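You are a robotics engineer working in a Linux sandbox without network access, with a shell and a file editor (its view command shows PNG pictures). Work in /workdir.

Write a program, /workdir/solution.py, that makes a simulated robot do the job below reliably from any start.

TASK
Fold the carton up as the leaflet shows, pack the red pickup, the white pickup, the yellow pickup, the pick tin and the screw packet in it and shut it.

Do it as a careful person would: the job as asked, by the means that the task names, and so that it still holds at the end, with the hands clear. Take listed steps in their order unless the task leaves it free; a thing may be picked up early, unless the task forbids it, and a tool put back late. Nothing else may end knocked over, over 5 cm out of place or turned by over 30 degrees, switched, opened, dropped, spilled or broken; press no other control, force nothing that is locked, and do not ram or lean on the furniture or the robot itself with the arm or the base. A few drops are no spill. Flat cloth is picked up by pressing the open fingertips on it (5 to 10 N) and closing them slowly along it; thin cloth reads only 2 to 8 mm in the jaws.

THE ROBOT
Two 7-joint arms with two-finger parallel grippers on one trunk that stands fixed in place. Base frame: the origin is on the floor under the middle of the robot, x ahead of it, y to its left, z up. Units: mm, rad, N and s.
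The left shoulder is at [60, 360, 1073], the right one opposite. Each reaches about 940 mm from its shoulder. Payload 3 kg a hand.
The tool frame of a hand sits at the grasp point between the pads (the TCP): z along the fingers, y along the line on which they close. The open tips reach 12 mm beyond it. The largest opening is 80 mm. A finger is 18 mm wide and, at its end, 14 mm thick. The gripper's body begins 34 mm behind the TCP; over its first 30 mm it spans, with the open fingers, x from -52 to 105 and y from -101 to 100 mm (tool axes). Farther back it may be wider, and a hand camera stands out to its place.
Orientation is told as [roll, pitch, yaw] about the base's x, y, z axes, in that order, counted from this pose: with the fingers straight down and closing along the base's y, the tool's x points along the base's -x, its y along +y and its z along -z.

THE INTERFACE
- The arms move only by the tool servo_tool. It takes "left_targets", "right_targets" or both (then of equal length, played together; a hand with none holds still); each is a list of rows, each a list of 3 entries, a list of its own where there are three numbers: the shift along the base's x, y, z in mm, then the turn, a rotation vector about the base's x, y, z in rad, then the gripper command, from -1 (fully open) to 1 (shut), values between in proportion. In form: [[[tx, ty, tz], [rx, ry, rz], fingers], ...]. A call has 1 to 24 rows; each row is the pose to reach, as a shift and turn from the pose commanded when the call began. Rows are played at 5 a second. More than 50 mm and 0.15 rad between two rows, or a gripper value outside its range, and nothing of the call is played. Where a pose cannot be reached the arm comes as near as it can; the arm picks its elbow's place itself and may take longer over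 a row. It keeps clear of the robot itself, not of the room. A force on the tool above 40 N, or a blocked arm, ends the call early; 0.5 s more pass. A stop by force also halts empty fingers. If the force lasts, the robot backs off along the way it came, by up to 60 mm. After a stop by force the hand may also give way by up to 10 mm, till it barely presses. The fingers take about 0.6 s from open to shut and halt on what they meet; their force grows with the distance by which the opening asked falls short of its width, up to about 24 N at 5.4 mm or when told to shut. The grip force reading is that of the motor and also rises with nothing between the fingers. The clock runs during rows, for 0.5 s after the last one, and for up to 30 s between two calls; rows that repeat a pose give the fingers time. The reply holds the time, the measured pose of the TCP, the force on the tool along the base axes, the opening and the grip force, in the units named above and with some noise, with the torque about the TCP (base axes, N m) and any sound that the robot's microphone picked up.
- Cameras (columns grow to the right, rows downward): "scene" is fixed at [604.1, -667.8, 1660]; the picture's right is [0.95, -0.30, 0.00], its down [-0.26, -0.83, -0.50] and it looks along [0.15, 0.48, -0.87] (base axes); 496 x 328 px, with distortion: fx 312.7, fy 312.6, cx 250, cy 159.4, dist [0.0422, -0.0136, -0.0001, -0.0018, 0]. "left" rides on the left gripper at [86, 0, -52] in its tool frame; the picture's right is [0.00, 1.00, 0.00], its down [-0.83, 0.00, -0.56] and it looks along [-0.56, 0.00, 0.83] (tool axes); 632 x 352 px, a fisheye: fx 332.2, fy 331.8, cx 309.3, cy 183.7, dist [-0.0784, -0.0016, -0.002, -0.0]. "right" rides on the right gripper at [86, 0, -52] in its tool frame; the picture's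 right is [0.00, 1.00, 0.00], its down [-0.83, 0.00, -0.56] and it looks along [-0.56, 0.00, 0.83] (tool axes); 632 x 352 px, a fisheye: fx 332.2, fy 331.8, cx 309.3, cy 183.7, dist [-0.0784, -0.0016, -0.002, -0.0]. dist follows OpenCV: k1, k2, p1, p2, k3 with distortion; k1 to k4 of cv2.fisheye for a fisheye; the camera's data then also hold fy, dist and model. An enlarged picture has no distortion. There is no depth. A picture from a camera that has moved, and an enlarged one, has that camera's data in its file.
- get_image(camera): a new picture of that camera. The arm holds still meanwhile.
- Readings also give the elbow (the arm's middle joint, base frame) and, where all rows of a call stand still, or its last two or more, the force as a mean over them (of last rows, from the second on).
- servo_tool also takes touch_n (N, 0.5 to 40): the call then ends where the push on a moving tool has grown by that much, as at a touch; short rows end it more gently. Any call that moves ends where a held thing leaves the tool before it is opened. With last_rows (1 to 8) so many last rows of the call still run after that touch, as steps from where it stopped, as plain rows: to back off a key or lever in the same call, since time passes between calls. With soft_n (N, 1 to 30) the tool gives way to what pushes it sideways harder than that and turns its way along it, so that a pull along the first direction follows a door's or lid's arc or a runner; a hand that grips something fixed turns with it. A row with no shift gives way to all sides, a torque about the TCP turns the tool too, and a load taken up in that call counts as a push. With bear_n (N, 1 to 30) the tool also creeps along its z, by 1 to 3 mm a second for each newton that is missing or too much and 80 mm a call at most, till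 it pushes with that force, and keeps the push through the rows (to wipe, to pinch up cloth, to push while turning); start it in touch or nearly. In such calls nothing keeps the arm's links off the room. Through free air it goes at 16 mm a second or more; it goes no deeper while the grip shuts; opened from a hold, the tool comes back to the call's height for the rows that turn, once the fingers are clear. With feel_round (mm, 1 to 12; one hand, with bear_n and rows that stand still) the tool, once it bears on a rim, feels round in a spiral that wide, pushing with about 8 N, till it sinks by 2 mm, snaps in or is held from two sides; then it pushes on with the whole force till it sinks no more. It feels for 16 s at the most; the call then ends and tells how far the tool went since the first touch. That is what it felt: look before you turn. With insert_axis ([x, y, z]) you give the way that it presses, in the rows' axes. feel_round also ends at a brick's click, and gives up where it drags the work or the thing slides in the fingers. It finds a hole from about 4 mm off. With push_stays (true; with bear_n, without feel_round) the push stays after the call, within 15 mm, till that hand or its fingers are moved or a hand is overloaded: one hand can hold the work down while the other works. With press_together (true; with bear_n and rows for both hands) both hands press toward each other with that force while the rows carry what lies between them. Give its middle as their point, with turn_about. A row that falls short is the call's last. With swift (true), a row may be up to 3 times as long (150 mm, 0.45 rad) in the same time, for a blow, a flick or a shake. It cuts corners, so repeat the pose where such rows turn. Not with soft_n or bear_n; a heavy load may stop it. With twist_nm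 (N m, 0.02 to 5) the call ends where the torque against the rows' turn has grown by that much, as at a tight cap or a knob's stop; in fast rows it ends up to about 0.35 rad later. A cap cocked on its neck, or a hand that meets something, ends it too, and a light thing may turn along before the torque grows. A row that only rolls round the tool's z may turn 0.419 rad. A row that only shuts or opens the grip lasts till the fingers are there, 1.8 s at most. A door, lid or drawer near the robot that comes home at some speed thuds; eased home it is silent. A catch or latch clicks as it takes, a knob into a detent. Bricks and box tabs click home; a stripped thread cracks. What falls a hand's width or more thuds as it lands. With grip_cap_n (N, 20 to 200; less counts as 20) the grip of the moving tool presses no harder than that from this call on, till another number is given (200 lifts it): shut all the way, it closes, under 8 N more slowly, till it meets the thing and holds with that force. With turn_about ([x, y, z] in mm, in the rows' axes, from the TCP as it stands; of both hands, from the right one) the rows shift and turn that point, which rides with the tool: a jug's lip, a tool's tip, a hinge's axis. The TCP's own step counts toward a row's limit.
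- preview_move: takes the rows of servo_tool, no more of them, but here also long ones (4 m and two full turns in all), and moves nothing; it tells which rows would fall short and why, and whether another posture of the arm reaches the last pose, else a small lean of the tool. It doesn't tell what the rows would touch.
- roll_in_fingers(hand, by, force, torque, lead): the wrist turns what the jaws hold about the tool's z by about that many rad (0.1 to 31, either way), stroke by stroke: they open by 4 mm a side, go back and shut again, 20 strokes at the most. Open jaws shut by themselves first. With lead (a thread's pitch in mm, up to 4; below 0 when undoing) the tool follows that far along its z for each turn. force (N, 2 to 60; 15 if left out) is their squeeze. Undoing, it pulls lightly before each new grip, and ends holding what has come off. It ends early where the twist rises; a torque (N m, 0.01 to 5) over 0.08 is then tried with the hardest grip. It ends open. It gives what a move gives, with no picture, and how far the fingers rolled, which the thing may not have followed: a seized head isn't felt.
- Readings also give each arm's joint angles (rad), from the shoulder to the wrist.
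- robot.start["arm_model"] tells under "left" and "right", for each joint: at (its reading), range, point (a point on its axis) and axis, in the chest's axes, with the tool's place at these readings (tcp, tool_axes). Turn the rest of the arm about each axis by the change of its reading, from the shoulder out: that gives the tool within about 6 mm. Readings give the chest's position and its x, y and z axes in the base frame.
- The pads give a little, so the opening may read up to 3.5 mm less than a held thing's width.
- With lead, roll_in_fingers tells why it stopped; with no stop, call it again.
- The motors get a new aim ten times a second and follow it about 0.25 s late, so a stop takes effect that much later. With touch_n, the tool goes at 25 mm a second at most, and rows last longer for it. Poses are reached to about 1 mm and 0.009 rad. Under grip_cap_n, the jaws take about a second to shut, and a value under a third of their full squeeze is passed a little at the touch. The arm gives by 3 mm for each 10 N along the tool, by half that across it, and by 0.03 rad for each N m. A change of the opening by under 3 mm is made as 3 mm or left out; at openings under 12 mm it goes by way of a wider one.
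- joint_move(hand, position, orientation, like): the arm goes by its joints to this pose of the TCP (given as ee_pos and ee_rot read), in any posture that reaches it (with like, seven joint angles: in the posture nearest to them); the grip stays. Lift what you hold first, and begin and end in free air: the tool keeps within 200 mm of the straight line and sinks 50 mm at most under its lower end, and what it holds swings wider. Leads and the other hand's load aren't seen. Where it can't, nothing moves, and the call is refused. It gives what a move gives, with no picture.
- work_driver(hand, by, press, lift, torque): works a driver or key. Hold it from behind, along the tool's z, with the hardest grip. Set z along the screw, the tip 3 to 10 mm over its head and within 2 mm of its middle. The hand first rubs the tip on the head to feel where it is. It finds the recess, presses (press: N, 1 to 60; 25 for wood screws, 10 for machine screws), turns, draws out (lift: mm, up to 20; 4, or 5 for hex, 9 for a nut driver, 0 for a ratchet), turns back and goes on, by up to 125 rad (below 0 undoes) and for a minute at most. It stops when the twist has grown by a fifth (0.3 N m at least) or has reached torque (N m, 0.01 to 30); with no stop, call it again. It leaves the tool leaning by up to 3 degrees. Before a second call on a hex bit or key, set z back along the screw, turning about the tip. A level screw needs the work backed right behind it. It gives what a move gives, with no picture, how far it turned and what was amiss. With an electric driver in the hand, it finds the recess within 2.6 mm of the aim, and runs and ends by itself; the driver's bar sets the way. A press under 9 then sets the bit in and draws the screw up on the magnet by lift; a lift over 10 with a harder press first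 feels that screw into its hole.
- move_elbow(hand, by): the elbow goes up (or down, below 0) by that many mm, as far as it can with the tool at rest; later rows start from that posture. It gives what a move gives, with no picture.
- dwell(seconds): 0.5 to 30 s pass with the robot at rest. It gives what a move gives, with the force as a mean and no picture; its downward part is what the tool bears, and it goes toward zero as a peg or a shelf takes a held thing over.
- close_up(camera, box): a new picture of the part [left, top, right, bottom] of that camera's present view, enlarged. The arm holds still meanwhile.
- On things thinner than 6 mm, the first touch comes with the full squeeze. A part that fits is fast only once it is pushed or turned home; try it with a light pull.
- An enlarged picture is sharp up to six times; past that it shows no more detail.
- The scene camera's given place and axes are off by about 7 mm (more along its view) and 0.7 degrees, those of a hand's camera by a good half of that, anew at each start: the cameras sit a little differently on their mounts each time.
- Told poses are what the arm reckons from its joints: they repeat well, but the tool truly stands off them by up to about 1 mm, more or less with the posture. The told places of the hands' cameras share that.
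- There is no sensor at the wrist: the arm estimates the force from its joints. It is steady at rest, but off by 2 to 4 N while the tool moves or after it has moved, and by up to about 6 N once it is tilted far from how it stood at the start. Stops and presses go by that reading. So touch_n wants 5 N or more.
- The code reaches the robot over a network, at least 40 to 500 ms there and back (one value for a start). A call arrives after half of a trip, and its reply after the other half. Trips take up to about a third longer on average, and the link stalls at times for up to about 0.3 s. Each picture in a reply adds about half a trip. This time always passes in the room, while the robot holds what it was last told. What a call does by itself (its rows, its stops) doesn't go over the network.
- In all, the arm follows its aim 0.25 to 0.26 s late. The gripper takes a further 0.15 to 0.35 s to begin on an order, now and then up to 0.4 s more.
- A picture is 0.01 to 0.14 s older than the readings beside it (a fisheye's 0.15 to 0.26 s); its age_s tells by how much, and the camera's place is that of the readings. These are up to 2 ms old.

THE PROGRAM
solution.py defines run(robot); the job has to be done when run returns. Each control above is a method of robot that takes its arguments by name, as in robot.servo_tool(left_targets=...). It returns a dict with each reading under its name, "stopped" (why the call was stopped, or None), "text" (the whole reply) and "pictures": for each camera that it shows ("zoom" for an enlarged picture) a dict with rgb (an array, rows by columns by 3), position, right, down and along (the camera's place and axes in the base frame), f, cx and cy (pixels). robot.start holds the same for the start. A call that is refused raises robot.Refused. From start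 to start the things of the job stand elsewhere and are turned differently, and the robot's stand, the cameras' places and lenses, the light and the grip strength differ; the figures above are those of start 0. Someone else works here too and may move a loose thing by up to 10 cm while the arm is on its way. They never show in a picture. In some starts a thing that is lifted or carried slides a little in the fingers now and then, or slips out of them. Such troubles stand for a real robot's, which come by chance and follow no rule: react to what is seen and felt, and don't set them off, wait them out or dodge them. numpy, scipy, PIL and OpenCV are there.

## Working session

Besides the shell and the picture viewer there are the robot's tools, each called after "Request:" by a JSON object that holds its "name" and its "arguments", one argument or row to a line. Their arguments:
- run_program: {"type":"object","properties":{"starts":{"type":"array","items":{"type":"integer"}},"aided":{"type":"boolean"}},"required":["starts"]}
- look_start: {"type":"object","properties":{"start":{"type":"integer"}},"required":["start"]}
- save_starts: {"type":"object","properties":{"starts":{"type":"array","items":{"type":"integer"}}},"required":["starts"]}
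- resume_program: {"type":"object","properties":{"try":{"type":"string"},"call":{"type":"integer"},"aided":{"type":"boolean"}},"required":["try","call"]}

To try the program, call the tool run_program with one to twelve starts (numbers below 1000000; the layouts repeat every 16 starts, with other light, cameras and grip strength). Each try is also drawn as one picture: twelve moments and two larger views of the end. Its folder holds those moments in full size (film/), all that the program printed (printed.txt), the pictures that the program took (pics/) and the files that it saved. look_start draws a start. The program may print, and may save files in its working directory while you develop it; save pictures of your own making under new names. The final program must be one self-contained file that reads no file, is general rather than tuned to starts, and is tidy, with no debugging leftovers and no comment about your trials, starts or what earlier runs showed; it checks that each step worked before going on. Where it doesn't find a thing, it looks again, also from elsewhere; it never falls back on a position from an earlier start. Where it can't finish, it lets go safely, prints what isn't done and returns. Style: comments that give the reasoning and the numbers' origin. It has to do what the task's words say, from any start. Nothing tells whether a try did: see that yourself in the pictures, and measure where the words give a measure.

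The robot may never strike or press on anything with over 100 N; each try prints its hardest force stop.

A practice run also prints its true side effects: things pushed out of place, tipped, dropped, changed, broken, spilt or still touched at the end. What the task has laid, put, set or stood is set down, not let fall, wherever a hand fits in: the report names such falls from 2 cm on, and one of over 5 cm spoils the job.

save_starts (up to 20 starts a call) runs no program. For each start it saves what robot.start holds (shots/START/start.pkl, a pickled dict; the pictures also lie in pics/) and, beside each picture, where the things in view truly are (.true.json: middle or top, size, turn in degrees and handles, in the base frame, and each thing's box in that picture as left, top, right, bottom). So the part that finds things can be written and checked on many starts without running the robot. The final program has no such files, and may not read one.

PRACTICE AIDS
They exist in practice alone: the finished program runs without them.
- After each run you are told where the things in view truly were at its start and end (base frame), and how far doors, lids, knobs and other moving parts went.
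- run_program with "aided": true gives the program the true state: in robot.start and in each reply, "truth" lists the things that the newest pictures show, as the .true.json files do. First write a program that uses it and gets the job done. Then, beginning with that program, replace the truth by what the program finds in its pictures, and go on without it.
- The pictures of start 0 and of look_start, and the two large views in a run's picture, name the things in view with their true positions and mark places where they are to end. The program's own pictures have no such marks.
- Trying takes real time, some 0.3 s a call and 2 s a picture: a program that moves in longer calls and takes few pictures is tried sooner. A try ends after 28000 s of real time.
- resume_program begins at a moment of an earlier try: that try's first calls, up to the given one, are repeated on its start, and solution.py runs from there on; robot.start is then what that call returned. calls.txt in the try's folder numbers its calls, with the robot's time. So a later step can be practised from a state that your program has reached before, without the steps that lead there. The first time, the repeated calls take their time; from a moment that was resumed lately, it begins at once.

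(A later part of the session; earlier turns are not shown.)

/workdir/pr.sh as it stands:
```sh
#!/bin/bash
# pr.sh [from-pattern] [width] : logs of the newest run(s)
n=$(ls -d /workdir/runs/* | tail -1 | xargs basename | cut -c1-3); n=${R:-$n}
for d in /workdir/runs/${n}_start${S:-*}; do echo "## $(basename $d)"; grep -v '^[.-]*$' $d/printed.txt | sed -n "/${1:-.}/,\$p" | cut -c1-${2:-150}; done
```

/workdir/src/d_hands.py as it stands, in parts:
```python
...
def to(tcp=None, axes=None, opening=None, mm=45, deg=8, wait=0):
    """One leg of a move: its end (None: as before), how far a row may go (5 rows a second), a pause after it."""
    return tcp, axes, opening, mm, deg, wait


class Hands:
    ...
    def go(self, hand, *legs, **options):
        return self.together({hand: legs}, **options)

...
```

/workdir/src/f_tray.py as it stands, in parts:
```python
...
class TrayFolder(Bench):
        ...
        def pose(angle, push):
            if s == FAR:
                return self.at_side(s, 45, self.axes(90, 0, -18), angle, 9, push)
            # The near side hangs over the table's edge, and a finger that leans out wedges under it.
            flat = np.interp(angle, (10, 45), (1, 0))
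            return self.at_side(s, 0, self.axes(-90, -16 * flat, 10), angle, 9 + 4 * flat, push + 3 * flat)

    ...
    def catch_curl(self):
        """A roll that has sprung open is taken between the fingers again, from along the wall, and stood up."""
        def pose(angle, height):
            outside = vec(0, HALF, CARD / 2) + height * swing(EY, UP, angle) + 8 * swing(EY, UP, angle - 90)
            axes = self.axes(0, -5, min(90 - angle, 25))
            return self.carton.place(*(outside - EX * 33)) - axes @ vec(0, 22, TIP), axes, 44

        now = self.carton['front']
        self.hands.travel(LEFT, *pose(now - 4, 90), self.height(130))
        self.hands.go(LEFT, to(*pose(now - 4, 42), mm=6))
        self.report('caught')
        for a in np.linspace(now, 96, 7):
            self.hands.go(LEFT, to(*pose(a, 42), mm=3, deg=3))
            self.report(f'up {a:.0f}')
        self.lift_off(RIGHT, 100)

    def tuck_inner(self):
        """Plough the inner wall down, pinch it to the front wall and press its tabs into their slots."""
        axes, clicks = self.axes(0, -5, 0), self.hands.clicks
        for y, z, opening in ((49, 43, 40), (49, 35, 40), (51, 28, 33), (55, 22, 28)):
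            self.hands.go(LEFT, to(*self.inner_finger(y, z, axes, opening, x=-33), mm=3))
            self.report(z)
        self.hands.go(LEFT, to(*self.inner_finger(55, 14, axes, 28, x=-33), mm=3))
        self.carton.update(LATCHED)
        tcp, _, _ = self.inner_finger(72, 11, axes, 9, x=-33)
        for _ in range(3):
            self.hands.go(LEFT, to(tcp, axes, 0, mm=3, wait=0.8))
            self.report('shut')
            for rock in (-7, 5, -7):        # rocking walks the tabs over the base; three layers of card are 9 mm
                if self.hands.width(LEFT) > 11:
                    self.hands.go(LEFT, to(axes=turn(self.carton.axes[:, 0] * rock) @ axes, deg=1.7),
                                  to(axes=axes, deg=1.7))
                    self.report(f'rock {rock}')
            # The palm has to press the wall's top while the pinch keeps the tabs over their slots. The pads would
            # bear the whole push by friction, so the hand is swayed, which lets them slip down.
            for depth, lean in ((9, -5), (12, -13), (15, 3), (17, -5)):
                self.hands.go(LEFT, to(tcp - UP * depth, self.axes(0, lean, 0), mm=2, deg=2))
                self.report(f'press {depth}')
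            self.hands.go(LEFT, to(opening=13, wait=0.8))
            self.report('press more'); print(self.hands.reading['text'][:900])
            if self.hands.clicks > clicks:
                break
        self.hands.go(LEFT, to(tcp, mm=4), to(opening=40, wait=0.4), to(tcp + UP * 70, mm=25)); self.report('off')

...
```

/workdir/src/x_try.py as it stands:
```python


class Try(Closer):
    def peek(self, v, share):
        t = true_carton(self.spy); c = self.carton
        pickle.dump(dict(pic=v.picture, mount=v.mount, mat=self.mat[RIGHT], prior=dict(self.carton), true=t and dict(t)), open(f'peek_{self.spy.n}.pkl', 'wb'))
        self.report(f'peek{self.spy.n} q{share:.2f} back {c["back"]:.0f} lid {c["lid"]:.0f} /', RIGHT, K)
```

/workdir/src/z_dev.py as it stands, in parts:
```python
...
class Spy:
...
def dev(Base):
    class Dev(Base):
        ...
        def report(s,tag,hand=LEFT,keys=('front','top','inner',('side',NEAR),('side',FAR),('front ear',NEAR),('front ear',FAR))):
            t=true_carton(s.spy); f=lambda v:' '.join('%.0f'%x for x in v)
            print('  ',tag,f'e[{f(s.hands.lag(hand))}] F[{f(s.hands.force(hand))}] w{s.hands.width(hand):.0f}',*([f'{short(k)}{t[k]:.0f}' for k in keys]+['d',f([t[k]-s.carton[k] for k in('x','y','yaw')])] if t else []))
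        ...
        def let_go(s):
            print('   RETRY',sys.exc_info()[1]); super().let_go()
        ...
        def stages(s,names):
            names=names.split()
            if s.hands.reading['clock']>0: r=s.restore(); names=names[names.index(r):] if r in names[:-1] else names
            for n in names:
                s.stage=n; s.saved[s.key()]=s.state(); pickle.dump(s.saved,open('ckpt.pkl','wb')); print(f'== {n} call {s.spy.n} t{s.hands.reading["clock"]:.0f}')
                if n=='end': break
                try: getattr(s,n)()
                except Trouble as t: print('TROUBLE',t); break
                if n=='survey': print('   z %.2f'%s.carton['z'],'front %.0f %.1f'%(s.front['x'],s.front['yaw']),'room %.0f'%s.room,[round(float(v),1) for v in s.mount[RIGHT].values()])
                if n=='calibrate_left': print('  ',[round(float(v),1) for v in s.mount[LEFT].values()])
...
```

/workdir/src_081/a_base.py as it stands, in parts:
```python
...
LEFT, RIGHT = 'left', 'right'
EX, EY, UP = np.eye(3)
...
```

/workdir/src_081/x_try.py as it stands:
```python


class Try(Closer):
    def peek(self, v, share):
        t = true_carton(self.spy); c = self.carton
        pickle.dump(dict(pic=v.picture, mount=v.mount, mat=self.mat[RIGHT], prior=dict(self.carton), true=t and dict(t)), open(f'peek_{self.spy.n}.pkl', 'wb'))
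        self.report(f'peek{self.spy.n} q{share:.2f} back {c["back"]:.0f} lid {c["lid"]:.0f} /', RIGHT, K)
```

Request:
{"name": "resume_program", "arguments": {
  "try": "081_start3",
  "call": 176,
  "aided": true
}}

```text
start 3: the program ran to its end; ended at 455 s after 46 calls; force stops 0; side effects: none; picture: runs/083_start3/film.png
truly, at the start (base frame, mm): carton middle [742.0, -175.0, 741.0], turned 173.0 degrees; red pickup middle [619.0, 231.0, 758.0], turned 77.0 degrees; carton inside top [742.0, -176.0, 743.0], turned 173.0 degrees; white pickup middle [677.0, 221.0, 758.0], turned 68.0 degrees; yellow pickup middle [734.0, 211.0, 758.0], turned 75.0 degrees; pick tin middle [791.0, 145.0, 757.0], turned 83.0 degrees; screw packet middle [815.0, 222.0, 757.0], turned 67.0 degrees; carton right side middle [632.0, -160.0, 741.0], turned to 0.0 degrees (shut 90.0, open 0.0); carton right back ear middle [618.0, -270.0, 741.0], turned to 0.0 degrees (shut 90.0, open 0.0); carton right front ear middle [646.0, -49.0, 741.0], turned to -0.0 degrees (shut 90.0, open 0.0); carton right lid wing middle [614.0, -380.0, 741.0], turned to 0.0 degrees (shut 90.0, open 0.0); carton back wall middle [728.0, -285.0, 741.0], turned to -0.0 degrees (shut 90.0, open 0.0); packing board middle [722.0, 209.0, 744.0], turned 73.0 degrees; carton front wall middle [756.0, -64.0, 741.0], turned to -0.0 degrees (shut 90.0, open 0.0); grey t-shirt middle [715.0, 456.0, 781.0], its own corners (two of the hem, then the upper outer ends) [[579.0, 500.0, 742.0], [715.0, 474.0, 741.0], [629.0, 379.0, 743.0], [645.0, 535.0, 741.0]], the middle of its top edge [854.0, 447.0, 749.0], 13% lying open; carton lid middle [715.0, -390.0, 741.0], turned to 0.0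 degrees (shut 90.0, open 0.0)
truly, at the end (base frame, mm): carton middle [586.0, -165.0, 742.0], turned 178.0 degrees; red pickup middle [619.0, 231.0, 758.0], turned 77.0 degrees; carton inside top [586.0, -167.0, 743.0], turned 178.0 degrees; white pickup middle [677.0, 221.0, 758.0], turned 68.0 degrees; yellow pickup middle [734.0, 211.0, 758.0], turned 75.0 degrees; pick tin middle [791.0, 145.0, 757.0], turned 83.0 degrees; screw packet middle [815.0, 222.0, 757.0], turned 67.0 degrees; carton wall top middle [588.0, -82.0, 791.0], turned to 82.7 degrees (shut 90.0, open 0.0); carton back wall middle [582.0, -276.0, 742.0], turned to -0.1 degrees (shut 90.0, open 0.0); carton right back ear middle [523.0, -249.0, 767.0], turned to 85.1 degrees (shut 90.0, open 0.0); carton left back ear middle [643.0, -254.0, 767.0], turned to 81.4 degrees (shut 90.0, open 0.0); carton lid middle [579.0, -382.0, 741.0], turned to 0.1 degrees (shut 90.0, open 0.0); carton front wall middle [588.0, -78.0, 766.0], turned to 89.5 degrees (shut 90.0, open 0.0); carton inner wall middle [588.0, -86.0, 767.0], turned to 96.4 degrees (shut 90.0, open 0.0); carton right front ear middle [531.0, -80.0, 767.0], turned to 89.6 degrees (shut 90.0, open 0.0); carton left front ear middle [646.0, -84.0, 767.0], turned to 89.6 degrees (shut 90.0, open 0.0)
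truly, parts that move: carton right side turns from 90 (shut) to 0 (open) degrees: 0 at the start, 0 to 91.1 on the way, 88.9 at the end; carton right back ear turns from 90 (shut) to 0 (open) degrees: 0 at the start, 0 to 85.4 on the way, 85.1 at the end; carton right front ear turns from 90 (shut) to 0 (open) degrees: -0 at the start, -0 to 106.1 on the way, 89.6 at the end; carton right lid wing turns from 90 (shut) to 0 (open) degrees: 0 at the start, 0 to 0 on the way, 0 at the end; carton back wall turns from 90 (shut) to 0 (open) degrees: -0 at the start, -0.9 to -0 on the way, -0.1 at the end; carton front wall turns from 90 (shut) to 0 (open) degrees: -0 at the start, -0 to 90 on the way, 89.5 at the end; carton lid turns from 90 (shut) to 0 (open) degrees: 0 at the start, 0 to 0.2 on the way, 0.1 at the end; carton wall top turns from 90 (shut) to 0 (open) degrees: 53.5 at the start, 46.3 to 82.7 on the way, 82.7 at the end
FEn90 FEf90 d 1 -0 -0
  see222 l q0.91 584 -164 -1.9 err -1.5 1.0 0.1 FR78/90
== end call 222 t455
--------------------------------------------------------------------------------------------------------------------------------------------------------------------------------------------------------------------------------------------------------------------------------------------------------------------------------------------------------------------------------------------------------------------------------------------------------------------------------------------------------------------------------------------------------------------------------------------------------------------------------------------------------------------------------------------------------------------------------------------------------------------------------------------------------------------------------------------------------------------------------------------------------------------------------------------------------------------------------------------------------------------------------------------------------------------------------------------------------------------------------------------------------------------------------------------------------------------------------------------------------------------------------------------------------------------------------------------------------------------------------------------------------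----------------------------------------------------------------------------------------------------------------------------------------------------------------------------------------------------------------------------------------------------------------------------------------------------------------------------------------------------------------------------------------------------------------------------------------------------------------------------------------------------------------------------------------------------------------------------------------------------------------------------------------------------------------------------------------------------------------------------------------------------------------------------------------------------------------------------------------------------------------------------------------------------------------------------------------------------------------------------------------------------------------------------------------------------------------------------------------
```

```bash
cd /workdir; ./pr.sh "shut" 250
```

```text
## 083_start3
   shut e[0 -0 1] F[-0 -1 0] w9 FR90 TO71 IN109 Sn88 Sf82 FEn90 FEf90 d 1 -0 -0
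   press 9 e[1 -1 9] F[-4 4 16] w9 FR90 TO71 IN109 Sn88 Sf82 FEn90 FEf90 d 1 -0 -0
   press 12 e[1 -1 11] F[-3 3 20] w9 FR90 TO72 IN108 Sn88 Sf82 FEn90 FEf90 d 1 -1 -0
   press 15 e[1 -1 12] F[-6 3 23] w9 FR90 TO76 IN105 Sn89 Sf82 FEn90 FEf90 d 2 -1 -0
   press 17 e[1 -2 13] F[-3 2 24] w9 FR90 TO78 IN103 Sn89 Sf82 FEn90 FEf90 d 2 -1 -0
   press more e[1 -1 13] F[-2 0 -1] w13 FR90 TO78 IN100 Sn89 Sf82 FEn90 FEf90 d 1 -1 -0
clock: 436.0
left_ee_pos: [554.8, -81.4, 759.9]
left_ee_rot: [0.0, -0.072, -0.035]
left_contact_force: [-1.5, 0.0, -0.6]
left_mean force: [-1.59, -0.04, -0.07]
left_wrist_torque: [0.0, -0.32, 0.31]
left_grip_width: 13.2
left_grasp_force: 0.1
left_joint angles: [1.0, 0.82, -0.276, 1.756, 0.29, 0.552, 0.536]
left_elbow: [232.9, 131.9, 1230.0]
right_ee_pos: [578.4, -316.7, 856.1]
right_ee_rot: [-0.002, -0.211, 1.541]
right_contact_force: [-1.6, -1.0, -0.1]
right_mean force: [-1.56, -0.92, -0.12]
right_wrist_torque: [0.15, -0.11, -0.01]
right_grip_width: 79.5
right_grasp_force: 0.0
right_joint angles: [-0.028, 0.286, 0.084, 2.33, 0.37, 0.538, -1.808]
right_elbow: [228.0, -358.1, 1352.8]
left joints allow a turn about the tool's z of: [4.887, -1.92]
chest position: [0.1, 0.0, 1073.2]
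chest axes: [[1.0, 0.0, 0.0], [0.0, 1.0, 0.0], [0.0, 0.0, 1.0]]
   NOTE heard: click, click
   shut e[-0 -0 0] F[-1 -1 -1] w9 FR90 TO83 IN98 Sn89 Sf82 FEn90 FEf90 d -1 -0 -0
   press 9 e[-0 -0 5] F[-4 2 10] w9 FR90 TO83 IN98 Sn89 Sf82 FEn90 FEf90 d -0 -0 -0
   press 12 e[-1 -1 11] F[-6 2 20] w9 FR90 TO83 IN98 Sn89 Sf82 FEn90 FEf90 d -0 -1 -0
   press 15 e[2 -2 10] F[-5 3 18] w9 FR90 TO83 IN98 Sn89 Sf82 FEn90 FEf90 d 1 -1 -0
   press 17 e[1 -2 13] F[-3 2 24] w9 FR90 TO83 IN98 Sn89 Sf82 FEn90 FEf90 d 1 -1 -0
   press more e[1 -2 13] F[-1 -1 2] w13 FR90 TO82 IN97 Sn89 Sf82 FEn90 FEf90 d 1 -1 -0
clock: 447.3
left_ee_pos: [554.5, -81.9, 759.9]
left_ee_rot: [-0.003, -0.075, -0.035]
left_contact_force: [-0.9, -1.3, 1.9]
left_mean force: [-0.98, -1.34, 2.09]
left_wrist_torque: [0.14, -0.13, 0.24]
left_grip_width: 13.2
left_grasp_force: 0.1
left_joint angles: [0.991, 0.817, -0.265, 1.761, 0.276, 0.543, 0.545]
left_elbow: [234.2, 133.0, 1231.0]
right_ee_pos: [578.4, -316.7, 856.1]
right_ee_rot: [-0.002, -0.211, 1.541]
right_contact_force: [-0.3, -0.2, -0.5]
right_mean force: [-0.17, -0.16, -0.61]
right_wrist_torque: [0.11, -0.11, -0.11]
right_grip_width: 79.5
right_grasp_force: 0.1
right_joint angles: [-0.028, 0.286, 0.084, 2.33, 0.37, 0.538, -1.808]
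right_elbow: [228.0, -358.1, 1352.8]
left joints allow a turn about the tool's z of: [4.887, -1.92]
chest position: [0.1, 0.0, 1073.2]
chest axes: [[1.0, 0.0, 0.0], [0.0, 1.0, 0.0], [0.0, 0.0, 1.0]]
   off e[-0 -1 1] F[-1 -0 -1] w40 FR90 TO83 IN96 Sn89 Sf82 FEn90 FEf90 d 1 -0 -0
  see222 l q0.91 584 -164 -1.9 err -1.5 1.0 0.1 FR78/90
== end call 222 t455
```

```bash
cd /workdir; python - <<'E'
s=open('src/f_tray.py').read()
s=s.replace("""            self.hands.go(LEFT, to(opening=13, wait=0.8))
            self.report('press more'); print(self.hands.reading['text'][:900])
""","""            # Once the tabs are in the slots' mouths the pinch is eased, and the whole push sends them home.
            self.hands.go(LEFT, to(tcp - UP * 10, opening=13, mm=4, wait=0.4), to(tcp - UP * 19, mm=2, wait=0.4))
            self.report('press more')
""").replace("; self.report('off')","")
s=s.replace("""        for a in np.linspace(now, 96, 7):
            self.hands.go(LEFT, to(*pose(a, 42), mm=3, deg=3))
            self.report(f'up {a:.0f}')
""","""        self.hands.go(LEFT, *[to(*pose(a, 42), mm=3, deg=3) for a in np.linspace(now, 96, 7)])
""")
open('src/f_tray.py','w').write(s)
s=open('src/z_dev.py').read()
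s=s.replace("""                try: getattr(s,n)()
                except Trouble as t: print('TROUBLE',t); break
""","""                try: s.take_step(getattr(s,n))
                except Trouble as t: print('TROUBLE',t); break
""")
open('src/z_dev.py','w').write(s)
open('src/j_job.py','w').write('''

class Job(Closer):
    def take_step(self, step):
        """Each step begins by looking at how things stand, so one that has failed can be taken again."""
        try:
            step()
        except Trouble:
            self.let_go()
            step()
''')
s=open('src/x_try.py').read().replace('Try(Closer)','Try(Job)'); open('src/x_try.py','w').write(s)
E
./mk Try "survey lay_blank calibrate_left fold_sides fold_ears stand_sides fold_front fold_back start_wings fold_wings fold_flap pack shut end"; python -c "import solution"; CL=12 ./dr Try "tray lid take_tray tray_in_place" "629 -130 0 120" "652 -177 0 -72 580" | cut -c1-170
```

```text
dry 6 calls 17 s [98, -130, 0]
dry 6 calls 18 s [98, -177, 0]
```

Request:
{"name": "run_program", "arguments": {
  "starts": [16,17,22,23,24,25,27,31],
  "aided": true
}}

```text
start 16: the program ran to its end; ended at 1200 s after 530 calls; force stops 0; side effects: screw packet was let fall 4 cm into its place; picture: runs/084_start16/film.png
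truly, at the start (base frame, mm): carton middle [710.0, -218.0, 741.0], turned -169.0 degrees; red pickup middle [886.0, 119.0, 758.0], turned -84.0 degrees; carton inside top [711.0, -220.0, 743.0], turned -169.0 degrees; white pickup middle [829.0, 109.0, 758.0], turned -93.0 degrees; yellow pickup middle [771.0, 100.0, 758.0], turned -86.0 degrees; pick tin middle [696.0, 144.0, 757.0], turned -78.0 degrees; screw packet middle [698.0, 64.0, 757.0], turned -94.0 degrees; grey t-shirt middle [715.0, 356.0, 781.0], its own corners (two of the hem, then the upper outer ends) [[579.0, 400.0, 742.0], [715.0, 374.0, 741.0], [629.0, 279.0, 743.0], [645.0, 434.0, 741.0]], the middle of its top edge [854.0, 347.0, 749.0], 13% lying open; carton right side middle [601.0, -239.0, 741.0], turned to 0.0 degrees (shut 90.0, open 0.0); carton right front ear middle [580.0, -128.0, 741.0], turned to -0.0 degrees (shut 90.0, open 0.0); packing board middle [782.0, 106.0, 744.0], turned -88.0 degrees; carton right back ear middle [622.0, -348.0, 741.0], turned to 0.0 degrees (shut 90.0, open 0.0); carton inner wall middle [680.0, -55.0, 741.0], turned to -0.0 degrees (shut 90.0, open 0.0); carton front wall middle [690.0, -109.0, 741.0], turned to -0.0 degrees (shut 90.0, open 0.0); carton wall top middle [685.0, -82.0, 741.0], turned to -0.0 degrees (shut 90.0, open 0.0); carton back wall middle [731.0, -328.0, 741.0], turned to -0.0 degrees (shut 90.0, open 0.0)
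truly, at the end (base frame, mm): carton middle [629.0, -129.0, 741.0], turned -180.0 degrees; red pickup middle [579.0, -112.0, 752.0], turned -89.0 degrees; carton inside top [629.0, -130.0, 743.0], turned -180.0 degrees; white pickup middle [620.0, -115.0, 752.0], turned -89.0 degrees; yellow pickup middle [662.0, -110.0, 752.0], turned -89.0 degrees; pick tin middle [654.0, -181.0, 751.0], turned -36.0 degrees; screw packet middle [586.0, -183.0, 751.0], turned -90.0 degrees; grey t-shirt middle [715.0, 356.0, 781.0], its own corners (two of the hem, then the upper outer ends) [[579.0, 400.0, 742.0], [715.0, 374.0, 741.0], [629.0, 279.0, 743.0], [645.0, 434.0, 741.0]], the middle of its top edge [854.0, 347.0, 749.0], 13% lying open; carton wall top middle [629.0, -45.0, 791.0], turned to 85.0 degrees (shut 90.0, open 0.0); carton front wall middle [629.0, -42.0, 766.0], turned to 89.4 degrees (shut 90.0, open 0.0); carton inner wall middle [629.0, -49.0, 767.0], turned to 94.1 degrees (shut 90.0, open 0.0); carton lid flap middle [629.0, -53.0, 768.0], turned to 86.4 degrees (shut 90.0, open 0.0); packing board middle [782.0, 106.0, 744.0], turned -88.0 degrees; carton right side middle [543.0, -129.0, 766.0], turned to 90.4 degrees (shut 90.0, open 0.0); carton right lid wing middle [550.0, -133.0, 770.0], turned to 98.1 degrees (shut 90.0, open 0.0); carton lid middle [629.0, -136.0, 789.0], turned to 93.3 degrees (shut 90.0, open 0.0)
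truly, parts that move: carton right side turns from 90 (shut) to 0 (open) degrees: 0 at the start, 0 to 139.3 on the way, 90.4 at the end; carton right front ear turns from 90 (shut) to 0 (open) degrees: -0 at the start, -5.9 to 123.2 on the way, 89.6 at the end; carton right back ear turns from 90 (shut) to 0 (open) degrees: 0 at the start, -6 to 162.2 on the way, 89.5 at the end; carton inner wall turns from 90 (shut) to 0 (open) degrees: -0 at the start, -0 to 107.1 on the way, 94.1 at the end; carton front wall turns from 90 (shut) to 0 (open) degrees: -0 at the start, -1.9 to 93.4 on the way, 89.4 at the end; carton wall top turns from 90 (shut) to 0 (open) degrees: -0 at the start, -0.6 to 97.5 on the way, 85 at the end; carton back wall turns from 90 (shut) to 0 (open) degrees: -0 at the start, -0.3 to 90.6 on the way, 87.5 at the end; carton left side turns from 90 (shut) to 0 (open) degrees: 0 at the start, -0.1 to 144.1 on the way, 91 at the end
back 87 lid 92 / e[-1 1 1] F[0 -1 -1] w80 BA88 LI93 FL86 Wn98 Wf98 d 1 -1 -1
== end call 530 t1199
----------------------------------------------------------------------------------------------------------------------------------------------------------------------------------------------------------------------------------------------------------------------------------------------------------------------------------------------------------------------------------------------------------------------------------------------------------------------------------------------------------------------------------------------------------------------------------------------------------------------------------------------------------------------------------------------------------------------------------------------------------------------------------------------------------------------------------------------------------------------------------------------------------------------------------------------------------------------------------------------------------------------------------------------------------------------------------------------------------------------------------------------------------------------------------------------------------------------------------------------------------------------------------------------------------------------------------------------------------------------------------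--------------------------------------------------------------------------------------------------------------------------------------------------------------------------------------------------------------------------------------------------------------------------------------------------------------------------------------------------------------------------------------------------------------------------------------------------------------------------------------------------------------------------------------------------------------------------------------------------------------------------------------------------------------------------------------------------------------------------------------------------------------------------------------------------------------------------------------------------------------------------------------------------------------------------------------------------------------------------------------------------------------------------------------------------------------------------------------------------------------

start 17: the program ran to its end; ended at 1077 s after 516 calls; force stops 0; side effects: screw packet was let fall 3 cm into its place; picture: runs/084_start17/film.png
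truly, at the start (base frame, mm): carton middle [738.0, -274.0, 741.0], turned 164.0 degrees; red pickup middle [874.0, 105.0, 758.0], turned -84.0 degrees; carton inside top [738.0, -276.0, 743.0], turned 164.0 degrees; white pickup middle [816.0, 95.0, 758.0], turned -93.0 degrees; yellow pickup middle [759.0, 86.0, 758.0], turned -86.0 degrees; pick tin middle [683.0, 130.0, 757.0], turned -78.0 degrees; screw packet middle [686.0, 50.0, 757.0], turned -94.0 degrees; grey t-shirt middle [765.0, 306.0, 781.0], its own corners (two of the hem, then the upper outer ends) [[629.0, 350.0, 742.0], [765.0, 324.0, 741.0], [679.0, 229.0, 743.0], [695.0, 384.0, 741.0]], the middle of its top edge [904.0, 297.0, 749.0], 13% lying open; packing board middle [769.0, 92.0, 744.0], turned -88.0 degrees; carton right side middle [631.0, -244.0, 741.0], turned to 0.0 degrees (shut 90.0, open 0.0); carton right back ear middle [601.0, -350.0, 741.0], turned to 0.0 degrees (shut 90.0, open 0.0); carton right front ear middle [663.0, -136.0, 741.0], turned to -0.0 degrees (shut 90.0, open 0.0); carton right lid wing middle [580.0, -458.0, 741.0], turned to 0.0 degrees (shut 90.0, open 0.0); carton back wall middle [708.0, -381.0, 741.0], turned to -0.0 degrees (shut 90.0, open 0.0); carton lid middle [678.0, -483.0, 741.0], turned to 0.0 degrees (shut 90.0, open 0.0); carton front wall middle [769.0, -167.0, 741.0], turned to -0.0 degrees (shut 90.0, open 0.0)
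truly, at the end (base frame, mm): carton middle [681.0, -126.0, 741.0], turned -179.0 degrees; red pickup middle [634.0, -104.0, 752.0], turned -89.0 degrees; carton inside top [681.0, -127.0, 743.0], turned -179.0 degrees; white pickup middle [674.0, -100.0, 752.0], turned -89.0 degrees; yellow pickup middle [715.0, -102.0, 752.0], turned -89.0 degrees; pick tin middle [704.0, -177.0, 751.0], turned -38.0 degrees; screw packet middle [640.0, -180.0, 751.0], turned -88.0 degrees; grey t-shirt middle [765.0, 306.0, 781.0], its own corners (two of the hem, then the upper outer ends) [[629.0, 350.0, 742.0], [765.0, 324.0, 741.0], [679.0, 229.0, 743.0], [695.0, 384.0, 741.0]], the middle of its top edge [904.0, 297.0, 749.0], 13% lying open; carton wall top middle [681.0, -42.0, 791.0], turned to 86.5 degrees (shut 90.0, open 0.0); carton front wall middle [680.0, -39.0, 766.0], turned to 89.4 degrees (shut 90.0, open 0.0); packing board middle [769.0, 92.0, 744.0], turned -88.0 degrees; carton inner wall middle [681.0, -46.0, 767.0], turned to 92.6 degrees (shut 90.0, open 0.0); carton lid flap middle [681.0, -50.0, 766.0], turned to 85.9 degrees (shut 90.0, open 0.0); carton right side middle [595.0, -126.0, 766.0], turned to 90.3 degrees (shut 90.0, open 0.0); carton right lid wing middle [602.0, -131.0, 769.0], turned to 98.2 degrees (shut 90.0, open 0.0); carton lid middle [681.0, -133.0, 788.0], turned to 93.8 degrees (shut 90.0, open 0.0)
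truly, parts that move: carton right side turns from 90 (shut) to 0 (open) degrees: 0 at the start, 0 to 139.4 on the way, 90.3 at the end; carton right back ear turns from 90 (shut) to 0 (open) degrees: 0 at the start, -6.2 to 164.8 on the way, 90.2 at the end; carton right front ear turns from 90 (shut) to 0 (open) degrees: -0 at the start, -6.1 to 128.2 on the way, 89.6 at the end; carton right lid wing turns from 90 (shut) to 0 (open) degrees: 0 at the start, 0 to 170.8 on the way, 98.2 at the end; carton back wall turns from 90 (shut) to 0 (open) degrees: -0 at the start, -0.5 to 90.6 on the way, 87.6 at the end; carton lid turns from 90 (shut) to 0 (open) degrees: 0 at the start, -3 to 93.8 on the way, 93.8 at the end; carton front wall turns from 90 (shut) to 0 (open) degrees: -0 at the start, -0.1 to 93.9 on the way, 89.4 at the end; carton wall top turns from 90 (shut) to 0 (open) degrees: -0 at the start, -0.6 to 98.7 on the way, 86.5 at the end
 back 87 lid 92 / e[-1 -1 0] F[-1 0 0] w80 BA88 LI94 FL86 Wn98 Wf98 d -0 0 0
== end call 516 t1077
-----------------------------------------------------------------------------------------------------------------------------------------------------------------------------------------------------------------------------------------------------------------------------------------------------------------------------------------------------------------------------------------------------------------------------------------------------------------------------------------------------------------------------------------------------------------------------------------------------------------------------------------------------------------------------------------------------------------------------------------------------------------------------------------------------------------------------------------------------------------------------------------------------------------------------------------------------------------------------------------------------------------------------------------------------------------------------------------------------------------------------------------------------------------------------------------------------------------------------------------------------------------------------------------------------------------------------------------------------------------------------------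-------------------------------------------------------------------------------------------------------------------------------------------------------------------------------------------------------------------------------------------------------------------------------------------------------------------------------------------------------------------------------------------------------------------------------------------------------------------------------------------------------------------------------------------------------------------------------------------------------------------------------------------------------------------------------------------------------------------------------------------------------------------------------------------------------------------------------------------------------------------------------------------------------------------------------------------------------------------------------------------------------------------------------------------------------------------------------------------------------------

start 22: the program ran to its end; ended at 1176 s after 568 calls; force stops 0; side effects: none; picture: runs/084_start22/film.png
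truly, at the start (base frame, mm): carton middle [697.0, -191.0, 741.0], turned -150.0 degrees; red pickup middle [822.0, 212.0, 758.0], turned -70.0 degrees; carton inside top [697.0, -192.0, 743.0], turned -150.0 degrees; white pickup middle [769.0, 189.0, 758.0], turned -79.0 degrees; yellow pickup middle [715.0, 165.0, 758.0], turned -72.0 degrees; pick tin middle [631.0, 190.0, 757.0], turned -64.0 degrees; screw packet middle [653.0, 113.0, 757.0], turned -80.0 degrees; carton right side middle [601.0, -247.0, 741.0], turned to 0.0 degrees (shut 90.0, open 0.0); carton right back ear middle [657.0, -342.0, 741.0], turned to 0.0 degrees (shut 90.0, open 0.0); carton back wall middle [753.0, -287.0, 741.0], turned to -0.0 degrees (shut 90.0, open 0.0); carton right front ear middle [544.0, -150.0, 741.0], turned to -0.0 degrees (shut 90.0, open 0.0); carton front wall middle [640.0, -95.0, 741.0], turned to -0.0 degrees (shut 90.0, open 0.0); carton right lid wing middle [721.0, -432.0, 741.0], turned to 0.0 degrees (shut 90.0, open 0.0); carton wall top middle [626.0, -71.0, 741.0], turned to -0.0 degrees (shut 90.0, open 0.0); carton lid middle [806.0, -378.0, 741.0], turned to 0.0 degrees (shut 90.0, open 0.0); carton left side middle [792.0, -134.0, 741.0], turned to 0.0 degrees (shut 90.0, open 0.0)
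truly, at the end (base frame, mm): carton middle [630.0, -130.0, 741.0], turned -180.0 degrees; red pickup middle [583.0, -107.0, 752.0], turned -89.0 degrees; carton inside top [630.0, -131.0, 743.0], turned -180.0 degrees; white pickup middle [622.0, -105.0, 752.0], turned -89.0 degrees; yellow pickup middle [690.0, 122.0, 758.0], turned -78.0 degrees; pick tin middle [632.0, 190.0, 757.0], turned -64.0 degrees; screw packet middle [654.0, 112.0, 757.0], turned -81.0 degrees; carton lid flap middle [630.0, -393.0, 878.0], turned to 56.4 degrees (shut 90.0, open 0.0); packing board middle [724.0, 174.0, 744.0], turned -74.0 degrees; carton wall top middle [629.0, -46.0, 791.0], turned to 88.7 degrees (shut 90.0, open 0.0); carton front wall middle [629.0, -43.0, 766.0], turned to 89.4 degrees (shut 90.0, open 0.0); carton lid middle [630.0, -325.0, 814.0], turned to -1.0 degrees (shut 90.0, open 0.0); carton right lid wing middle [551.0, -318.0, 831.0], turned to 98.3 degrees (shut 90.0, open 0.0); carton left lid wing middle [709.0, -317.0, 831.0], turned to 98.3 degrees (shut 90.0, open 0.0); carton inner wall middle [629.0, -50.0, 767.0], turned to 90.4 degrees (shut 90.0, open 0.0); carton left side middle [716.0, -129.0, 766.0], turned to 91.0 degrees (shut 90.0, open 0.0)
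truly, parts that move: carton right side turns from 90 (shut) to 0 (open) degrees: 0 at the start, 0 to 140 on the way, 90.6 at the end; carton right back ear turns from 90 (shut) to 0 (open) degrees: 0 at the start, -6.9 to 161.6 on the way, 93.8 at the end; carton back wall turns from 90 (shut) to 0 (open) degrees: -0 at the start, -0.2 to 37.1 on the way, 34.2 at the end; carton right front ear turns from 90 (shut) to 0 (open) degrees: -0 at the start, -6.8 to 129.4 on the way, 89.6 at the end; carton front wall turns from 90 (shut) to 0 (open) degrees: -0 at the start, -0.8 to 94 on the way, 89.4 at the end; carton right lid wing turns from 90 (shut) to 0 (open) degrees: 0 at the start, 0 to 170.7 on the way, 98.3 at the end; carton wall top turns from 90 (shut) to 0 (open) degrees: -0 at the start, -0.6 to 98.8 on the way, 88.7 at the end; carton lid turns from 90 (shut) to 0 (open) degrees: 0 at the start, -3.2 to 13.3 on the way, -1 at the end
251 err -1.0 -1.5 0 z758 tilt0
TROUBLE packing the yellow pickup (a finger came down on something)
---------------------------------------------------------------------------------------------------------------------------------------------------------------------------------------------------------------------------------------------------------------------------------------------------------------------------------------------------------------------------------------------------------------------------------------------------------------------------------------------------------------------------------------------------------------------------------------------------------------------------------------------------------------------------------------------------------------------------------------------------------------------------------------------------------------------------------------------------------------------------------------------------------------------------------------------------------------------------------------------------------------------------------------------------------------------------------------------------------------------------------------------------------------------------------------------------------------------------------------------------------------------------------------------------------------------------------------------------------------------------------------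---------------------------------------------------------------------------------------------------------------------------------------------------------------------------------------------------------------------------------------------------------------------------------------------------------------------------------------------------------------------------------------------------------------------------------------------------------------------------------------------------------------------------------------------------------------------------------------------------------------------------------------------------------------------------------------------------------------------------------------------------------------------------------------------------------------------------------------------------------------------------------------------------------------------------------------------------------------------------------------------------------------------------------------------------------------------------------------------------------

start 23: the program ran to its end; ended at 1080 s after 512 calls; force stops 0; side effects: none; picture: runs/084_start23/film.png
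truly, at the start (base frame, mm): carton middle [696.0, -274.0, 741.0], turned -154.0 degrees; red pickup middle [820.0, 140.0, 758.0], turned -87.0 degrees; carton inside top [697.0, -276.0, 743.0], turned -154.0 degrees; white pickup middle [762.0, 134.0, 758.0], turned -96.0 degrees; yellow pickup middle [704.0, 127.0, 758.0], turned -89.0 degrees; pick tin middle [631.0, 174.0, 757.0], turned -81.0 degrees; screw packet middle [629.0, 94.0, 757.0], turned -97.0 degrees; grey t-shirt middle [715.0, 356.0, 781.0], its own corners (two of the hem, then the upper outer ends) [[579.0, 400.0, 742.0], [715.0, 374.0, 741.0], [629.0, 279.0, 743.0], [645.0, 434.0, 741.0]], the middle of its top edge [854.0, 347.0, 749.0], 13% lying open; carton right front ear middle [548.0, -220.0, 741.0], turned to -0.0 degrees (shut 90.0, open 0.0); packing board middle [715.0, 133.0, 744.0], turned -91.0 degrees; carton wall top middle [636.0, -148.0, 741.0], turned to -0.0 degrees (shut 90.0, open 0.0); carton inner wall middle [624.0, -124.0, 741.0], turned to 0.0 degrees (shut 90.0, open 0.0); carton front wall middle [648.0, -174.0, 741.0], turned to -0.0 degrees (shut 90.0, open 0.0); carton right side middle [596.0, -322.0, 741.0], turned to 0.0 degrees (shut 90.0, open 0.0); carton left front ear middle [748.0, -125.0, 741.0], turned to -0.0 degrees (shut 90.0, open 0.0); carton right back ear middle [644.0, -422.0, 741.0], turned to 0.0 degrees (shut 90.0, open 0.0)
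truly, at the end (base frame, mm): carton middle [632.0, -128.0, 741.0], turned -180.0 degrees; red pickup middle [586.0, -110.0, 752.0], turned -90.0 degrees; carton inside top [632.0, -130.0, 743.0], turned -180.0 degrees; white pickup middle [625.0, -105.0, 752.0], turned -89.0 degrees; yellow pickup middle [664.0, -109.0, 752.0], turned -89.0 degrees; pick tin middle [656.0, -180.0, 751.0], turned -41.0 degrees; screw packet middle [591.0, -181.0, 751.0], turned -94.0 degrees; packing board middle [715.0, 133.0, 744.0], turned -91.0 degrees; grey t-shirt middle [715.0, 356.0, 781.0], its own corners (two of the hem, then the upper outer ends) [[579.0, 400.0, 742.0], [715.0, 374.0, 741.0], [629.0, 279.0, 743.0], [645.0, 434.0, 741.0]], the middle of its top edge [854.0, 347.0, 749.0], 13% lying open; carton wall top middle [632.0, -45.0, 792.0], turned to 71.2 degrees (shut 90.0, open 0.0); carton front wall middle [632.0, -42.0, 766.0], turned to 89.8 degrees (shut 90.0, open 0.0); carton inner wall middle [632.0, -49.0, 769.0], turned to 107.5 degrees (shut 90.0, open 0.0); carton lid flap middle [632.0, -53.0, 767.0], turned to 86.3 degrees (shut 90.0, open 0.0); carton right side middle [545.0, -129.0, 766.0], turned to 89.4 degrees (shut 90.0, open 0.0); carton right lid wing middle [553.0, -133.0, 770.0], turned to 98.1 degrees (shut 90.0, open 0.0); carton lid middle [632.0, -135.0, 789.0], turned to 93.5 degrees (shut 90.0, open 0.0)
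truly, parts that move: carton right front ear turns from 90 (shut) to 0 (open) degrees: -0 at the start, -8 to 125.8 on the way, 89.6 at the end; carton wall top turns from 90 (shut) to 0 (open) degrees: -0 at the start, -0.6 to 81.6 on the way, 71.2 at the end; carton inner wall turns from 90 (shut) to 0 (open) degrees: 0 at the start, 0 to 120.2 on the way, 107.5 at the end; carton front wall turns from 90 (shut) to 0 (open) degrees: -0 at the start, -0.9 to 93.5 on the way, 89.8 at the end; carton right side turns from 90 (shut) to 0 (open) degrees: 0 at the start, 0 to 140.7 on the way, 89.4 at the end; carton left front ear turns from 90 (shut) to 0 (open) degrees: -0 at the start, -16.2 to 140.2 on the way, 89.6 at the end; carton right back ear turns from 90 (shut) to 0 (open) degrees: 0 at the start, -8.1 to 162 on the way, 90.6 at the end; carton left side turns from 90 (shut) to 0 (open) degrees: 0 at the start, -0.1 to 143.9 on the way, 89.4 at the end
4 back 87 lid 91 / e[-2 1 0] F[-0 2 1] w80 BA88 LI94 FL86 Wn98 Wf98 d 1 1 -1
== end call 512 t1080
--------------------------------------------------------------------------------------------------------------------------------------------------------------------------------------------------------------------------------------------------------------------------------------------------------------------------------------------------------------------------------------------------------------------------------------------------------------------------------------------------------------------------------------------------------------------------------------------------------------------------------------------------------------------------------------------------------------------------------------------------------------------------------------------------------------------------------------------------------------------------------------------------------------------------------------------------------------------------------------------------------------------------------------------------------------------------------------------------------------------------------------------------------------------------------------------------------------------------------------------------------------------------------------------------------------------------------------------------------------------------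----------------------------------------------------------------------------------------------------------------------------------------------------------------------------------------------------------------------------------------------------------------------------------------------------------------------------------------------------------------------------------------------------------------------------------------------------------------------------------------------------------------------------------------------------------------------------------------------------------------------------------------------------------------------------------------------------------------------------------------------------------------------------------------------------------------------------------------------------------------------------------------------------------------------------------------------------------------------------------------------------------------------------------------------------------------------------------------------------------------------

start 24: the program ran to its end; ended at 1080 s after 510 calls; force stops 0; side effects: none; picture: runs/084_start24/film.png
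truly, at the start (base frame, mm): carton middle [721.0, -164.0, 741.0], turned 173.0 degrees; red pickup middle [840.0, 157.0, 758.0], turned -94.0 degrees; carton inside top [720.0, -165.0, 743.0], turned 173.0 degrees; white pickup middle [781.0, 157.0, 758.0], turned -103.0 degrees; yellow pickup middle [723.0, 157.0, 758.0], turned -96.0 degrees; pick tin middle [656.0, 213.0, 757.0], turned -88.0 degrees; screw packet middle [645.0, 134.0, 757.0], turned -104.0 degrees; carton right side middle [610.0, -149.0, 741.0], turned to 0.0 degrees (shut 90.0, open 0.0); grey t-shirt middle [715.0, 456.0, 781.0], its own corners (two of the hem, then the upper outer ends) [[579.0, 500.0, 742.0], [715.0, 474.0, 741.0], [629.0, 379.0, 743.0], [645.0, 535.0, 741.0]], the middle of its top edge [854.0, 447.0, 749.0], 13% lying open; carton right front ear middle [625.0, -38.0, 741.0], turned to -0.0 degrees (shut 90.0, open 0.0); carton right back ear middle [596.0, -259.0, 741.0], turned to 0.0 degrees (shut 90.0, open 0.0); packing board middle [734.0, 162.0, 744.0], turned -98.0 degrees; carton front wall middle [735.0, -53.0, 741.0], turned to -0.0 degrees (shut 90.0, open 0.0); carton back wall middle [706.0, -274.0, 741.0], turned to -0.0 degrees (shut 90.0, open 0.0); carton wall top middle [739.0, -26.0, 741.0], turned to -0.0 degrees (shut 90.0, open 0.0); carton inner wall middle [742.0, 1.0, 741.0], turned to -0.0 degrees (shut 90.0, open 0.0)
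truly, at the end (base frame, mm): carton middle [630.0, -129.0, 741.0], turned 180.0 degrees; red pickup middle [584.0, -110.0, 752.0], turned -90.0 degrees; carton inside top [630.0, -131.0, 743.0], turned 180.0 degrees; white pickup middle [624.0, -108.0, 752.0], turned -90.0 degrees; yellow pickup middle [665.0, -108.0, 752.0], turned -90.0 degrees; pick tin middle [654.0, -183.0, 751.0], turned -49.0 degrees; screw packet middle [589.0, -181.0, 751.0], turned -91.0 degrees; packing board middle [734.0, 162.0, 744.0], turned -98.0 degrees; carton wall top middle [630.0, -45.0, 791.0], turned to 87.8 degrees (shut 90.0, open 0.0); carton front wall middle [630.0, -42.0, 766.0], turned to 89.4 degrees (shut 90.0, open 0.0); carton inner wall middle [630.0, -49.0, 767.0], turned to 91.4 degrees (shut 90.0, open 0.0); grey t-shirt middle [715.0, 456.0, 781.0], its own corners (two of the hem, then the upper outer ends) [[579.0, 500.0, 742.0], [715.0, 474.0, 741.0], [629.0, 379.0, 743.0], [645.0, 535.0, 741.0]], the middle of its top edge [854.0, 447.0, 749.0], 13% lying open; carton right side middle [543.0, -129.0, 766.0], turned to 89.4 degrees (shut 90.0, open 0.0); carton right lid wing middle [550.0, -133.0, 770.0], turned to 98.3 degrees (shut 90.0, open 0.0); carton lid middle [630.0, -136.0, 789.0], turned to 93.0 degrees (shut 90.0, open 0.0); carton right back ear middle [570.0, -211.0, 766.0], turned to 91.7 degrees (shut 90.0, open 0.0)
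truly, parts that move: carton right side turns from 90 (shut) to 0 (open) degrees: 0 at the start, 0 to 141 on the way, 89.4 at the end; carton right front ear turns from 90 (shut) to 0 (open) degrees: -0 at the start, -8.5 to 128.1 on the way, 89.6 at the end; carton right back ear turns from 90 (shut) to 0 (open) degrees: 0 at the start, -8.6 to 161.7 on the way, 91.7 at the end; carton front wall turns from 90 (shut) to 0 (open) degrees: -0 at the start, -0.6 to 93.6 on the way, 89.4 at the end; carton back wall turns from 90 (shut) to 0 (open) degrees: -0 at the start, -0.9 to 90.7 on the way, 87.7 at the end; carton wall top turns from 90 (shut) to 0 (open) degrees: -0 at the start, -0.6 to 98.8 on the way, 87.8 at the end; carton inner wall turns from 90 (shut) to 0 (open) degrees: -0 at the start, -0 to 106.3 on the way, 91.4 at the end; carton right lid wing turns from 90 (shut) to 0 (open) degrees: 0 at the start, 0 to 171.3 on the way, 98.3 at the end
back 87 lid 91 / e[-1 -1 -0] F[1 -2 -1] w80 BA88 LI93 FL87 Wn98 Wf98 d 2 0 0
== end call 510 t1080
----------------------------------------------------------------------------------------------------------------------------------------------------------------------------------------------------------------------------------------------------------------------------------------------------------------------------------------------------------------------------------------------------------------------------------------------------------------------------------------------------------------------------------------------------------------------------------------------------------------------------------------------------------------------------------------------------------------------------------------------------------------------------------------------------------------------------------------------------------------------------------------------------------------------------------------------------------------------------------------------------------------------------------------------------------------------------------------------------------------------------------------------------------------------------------------------------------------------------------------------------------------------------------------------------------------------------------------------------------------------------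--------------------------------------------------------------------------------------------------------------------------------------------------------------------------------------------------------------------------------------------------------------------------------------------------------------------------------------------------------------------------------------------------------------------------------------------------------------------------------------------------------------------------------------------------------------------------------------------------------------------------------------------------------------------------------------------------------------------------------------------------------------------------------------------------------------------------------------------------------------------------------------------------------------------------------------------------------------------------------------------------------------------------------------------------------------------------------------------------------------------

start 25: the program ran to its end; ended at 933 s after 504 calls; force stops 0; side effects: none; picture: runs/084_start25/film.png
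truly, at the start (base frame, mm): carton middle [722.0, -211.0, 741.0], turned -162.0 degrees; red pickup middle [820.0, 116.0, 758.0], turned -74.0 degrees; carton inside top [722.0, -212.0, 743.0], turned -162.0 degrees; white pickup middle [765.0, 96.0, 758.0], turned -83.0 degrees; yellow pickup middle [710.0, 77.0, 758.0], turned -76.0 degrees; pick tin middle [628.0, 107.0, 757.0], turned -68.0 degrees; screw packet middle [644.0, 28.0, 757.0], turned -84.0 degrees; carton right front ear middle [581.0, -139.0, 741.0], turned to -0.0 degrees (shut 90.0, open 0.0); carton right side middle [616.0, -246.0, 741.0], turned to 0.0 degrees (shut 90.0, open 0.0); carton front wall middle [687.0, -105.0, 741.0], turned to -0.0 degrees (shut 90.0, open 0.0); carton wall top middle [678.0, -79.0, 741.0], turned to -0.0 degrees (shut 90.0, open 0.0); carton right back ear middle [651.0, -351.0, 741.0], turned to 0.0 degrees (shut 90.0, open 0.0); carton inner wall middle [669.0, -53.0, 741.0], turned to -0.0 degrees (shut 90.0, open 0.0); grey t-shirt middle [715.0, 356.0, 781.0], its own corners (two of the hem, then the upper outer ends) [[579.0, 400.0, 742.0], [715.0, 374.0, 741.0], [629.0, 279.0, 743.0], [645.0, 434.0, 741.0]], the middle of its top edge [854.0, 347.0, 749.0], 13% lying open; packing board middle [720.0, 85.0, 744.0], turned -78.0 degrees; carton back wall middle [757.0, -317.0, 741.0], turned to -0.0 degrees (shut 90.0, open 0.0)
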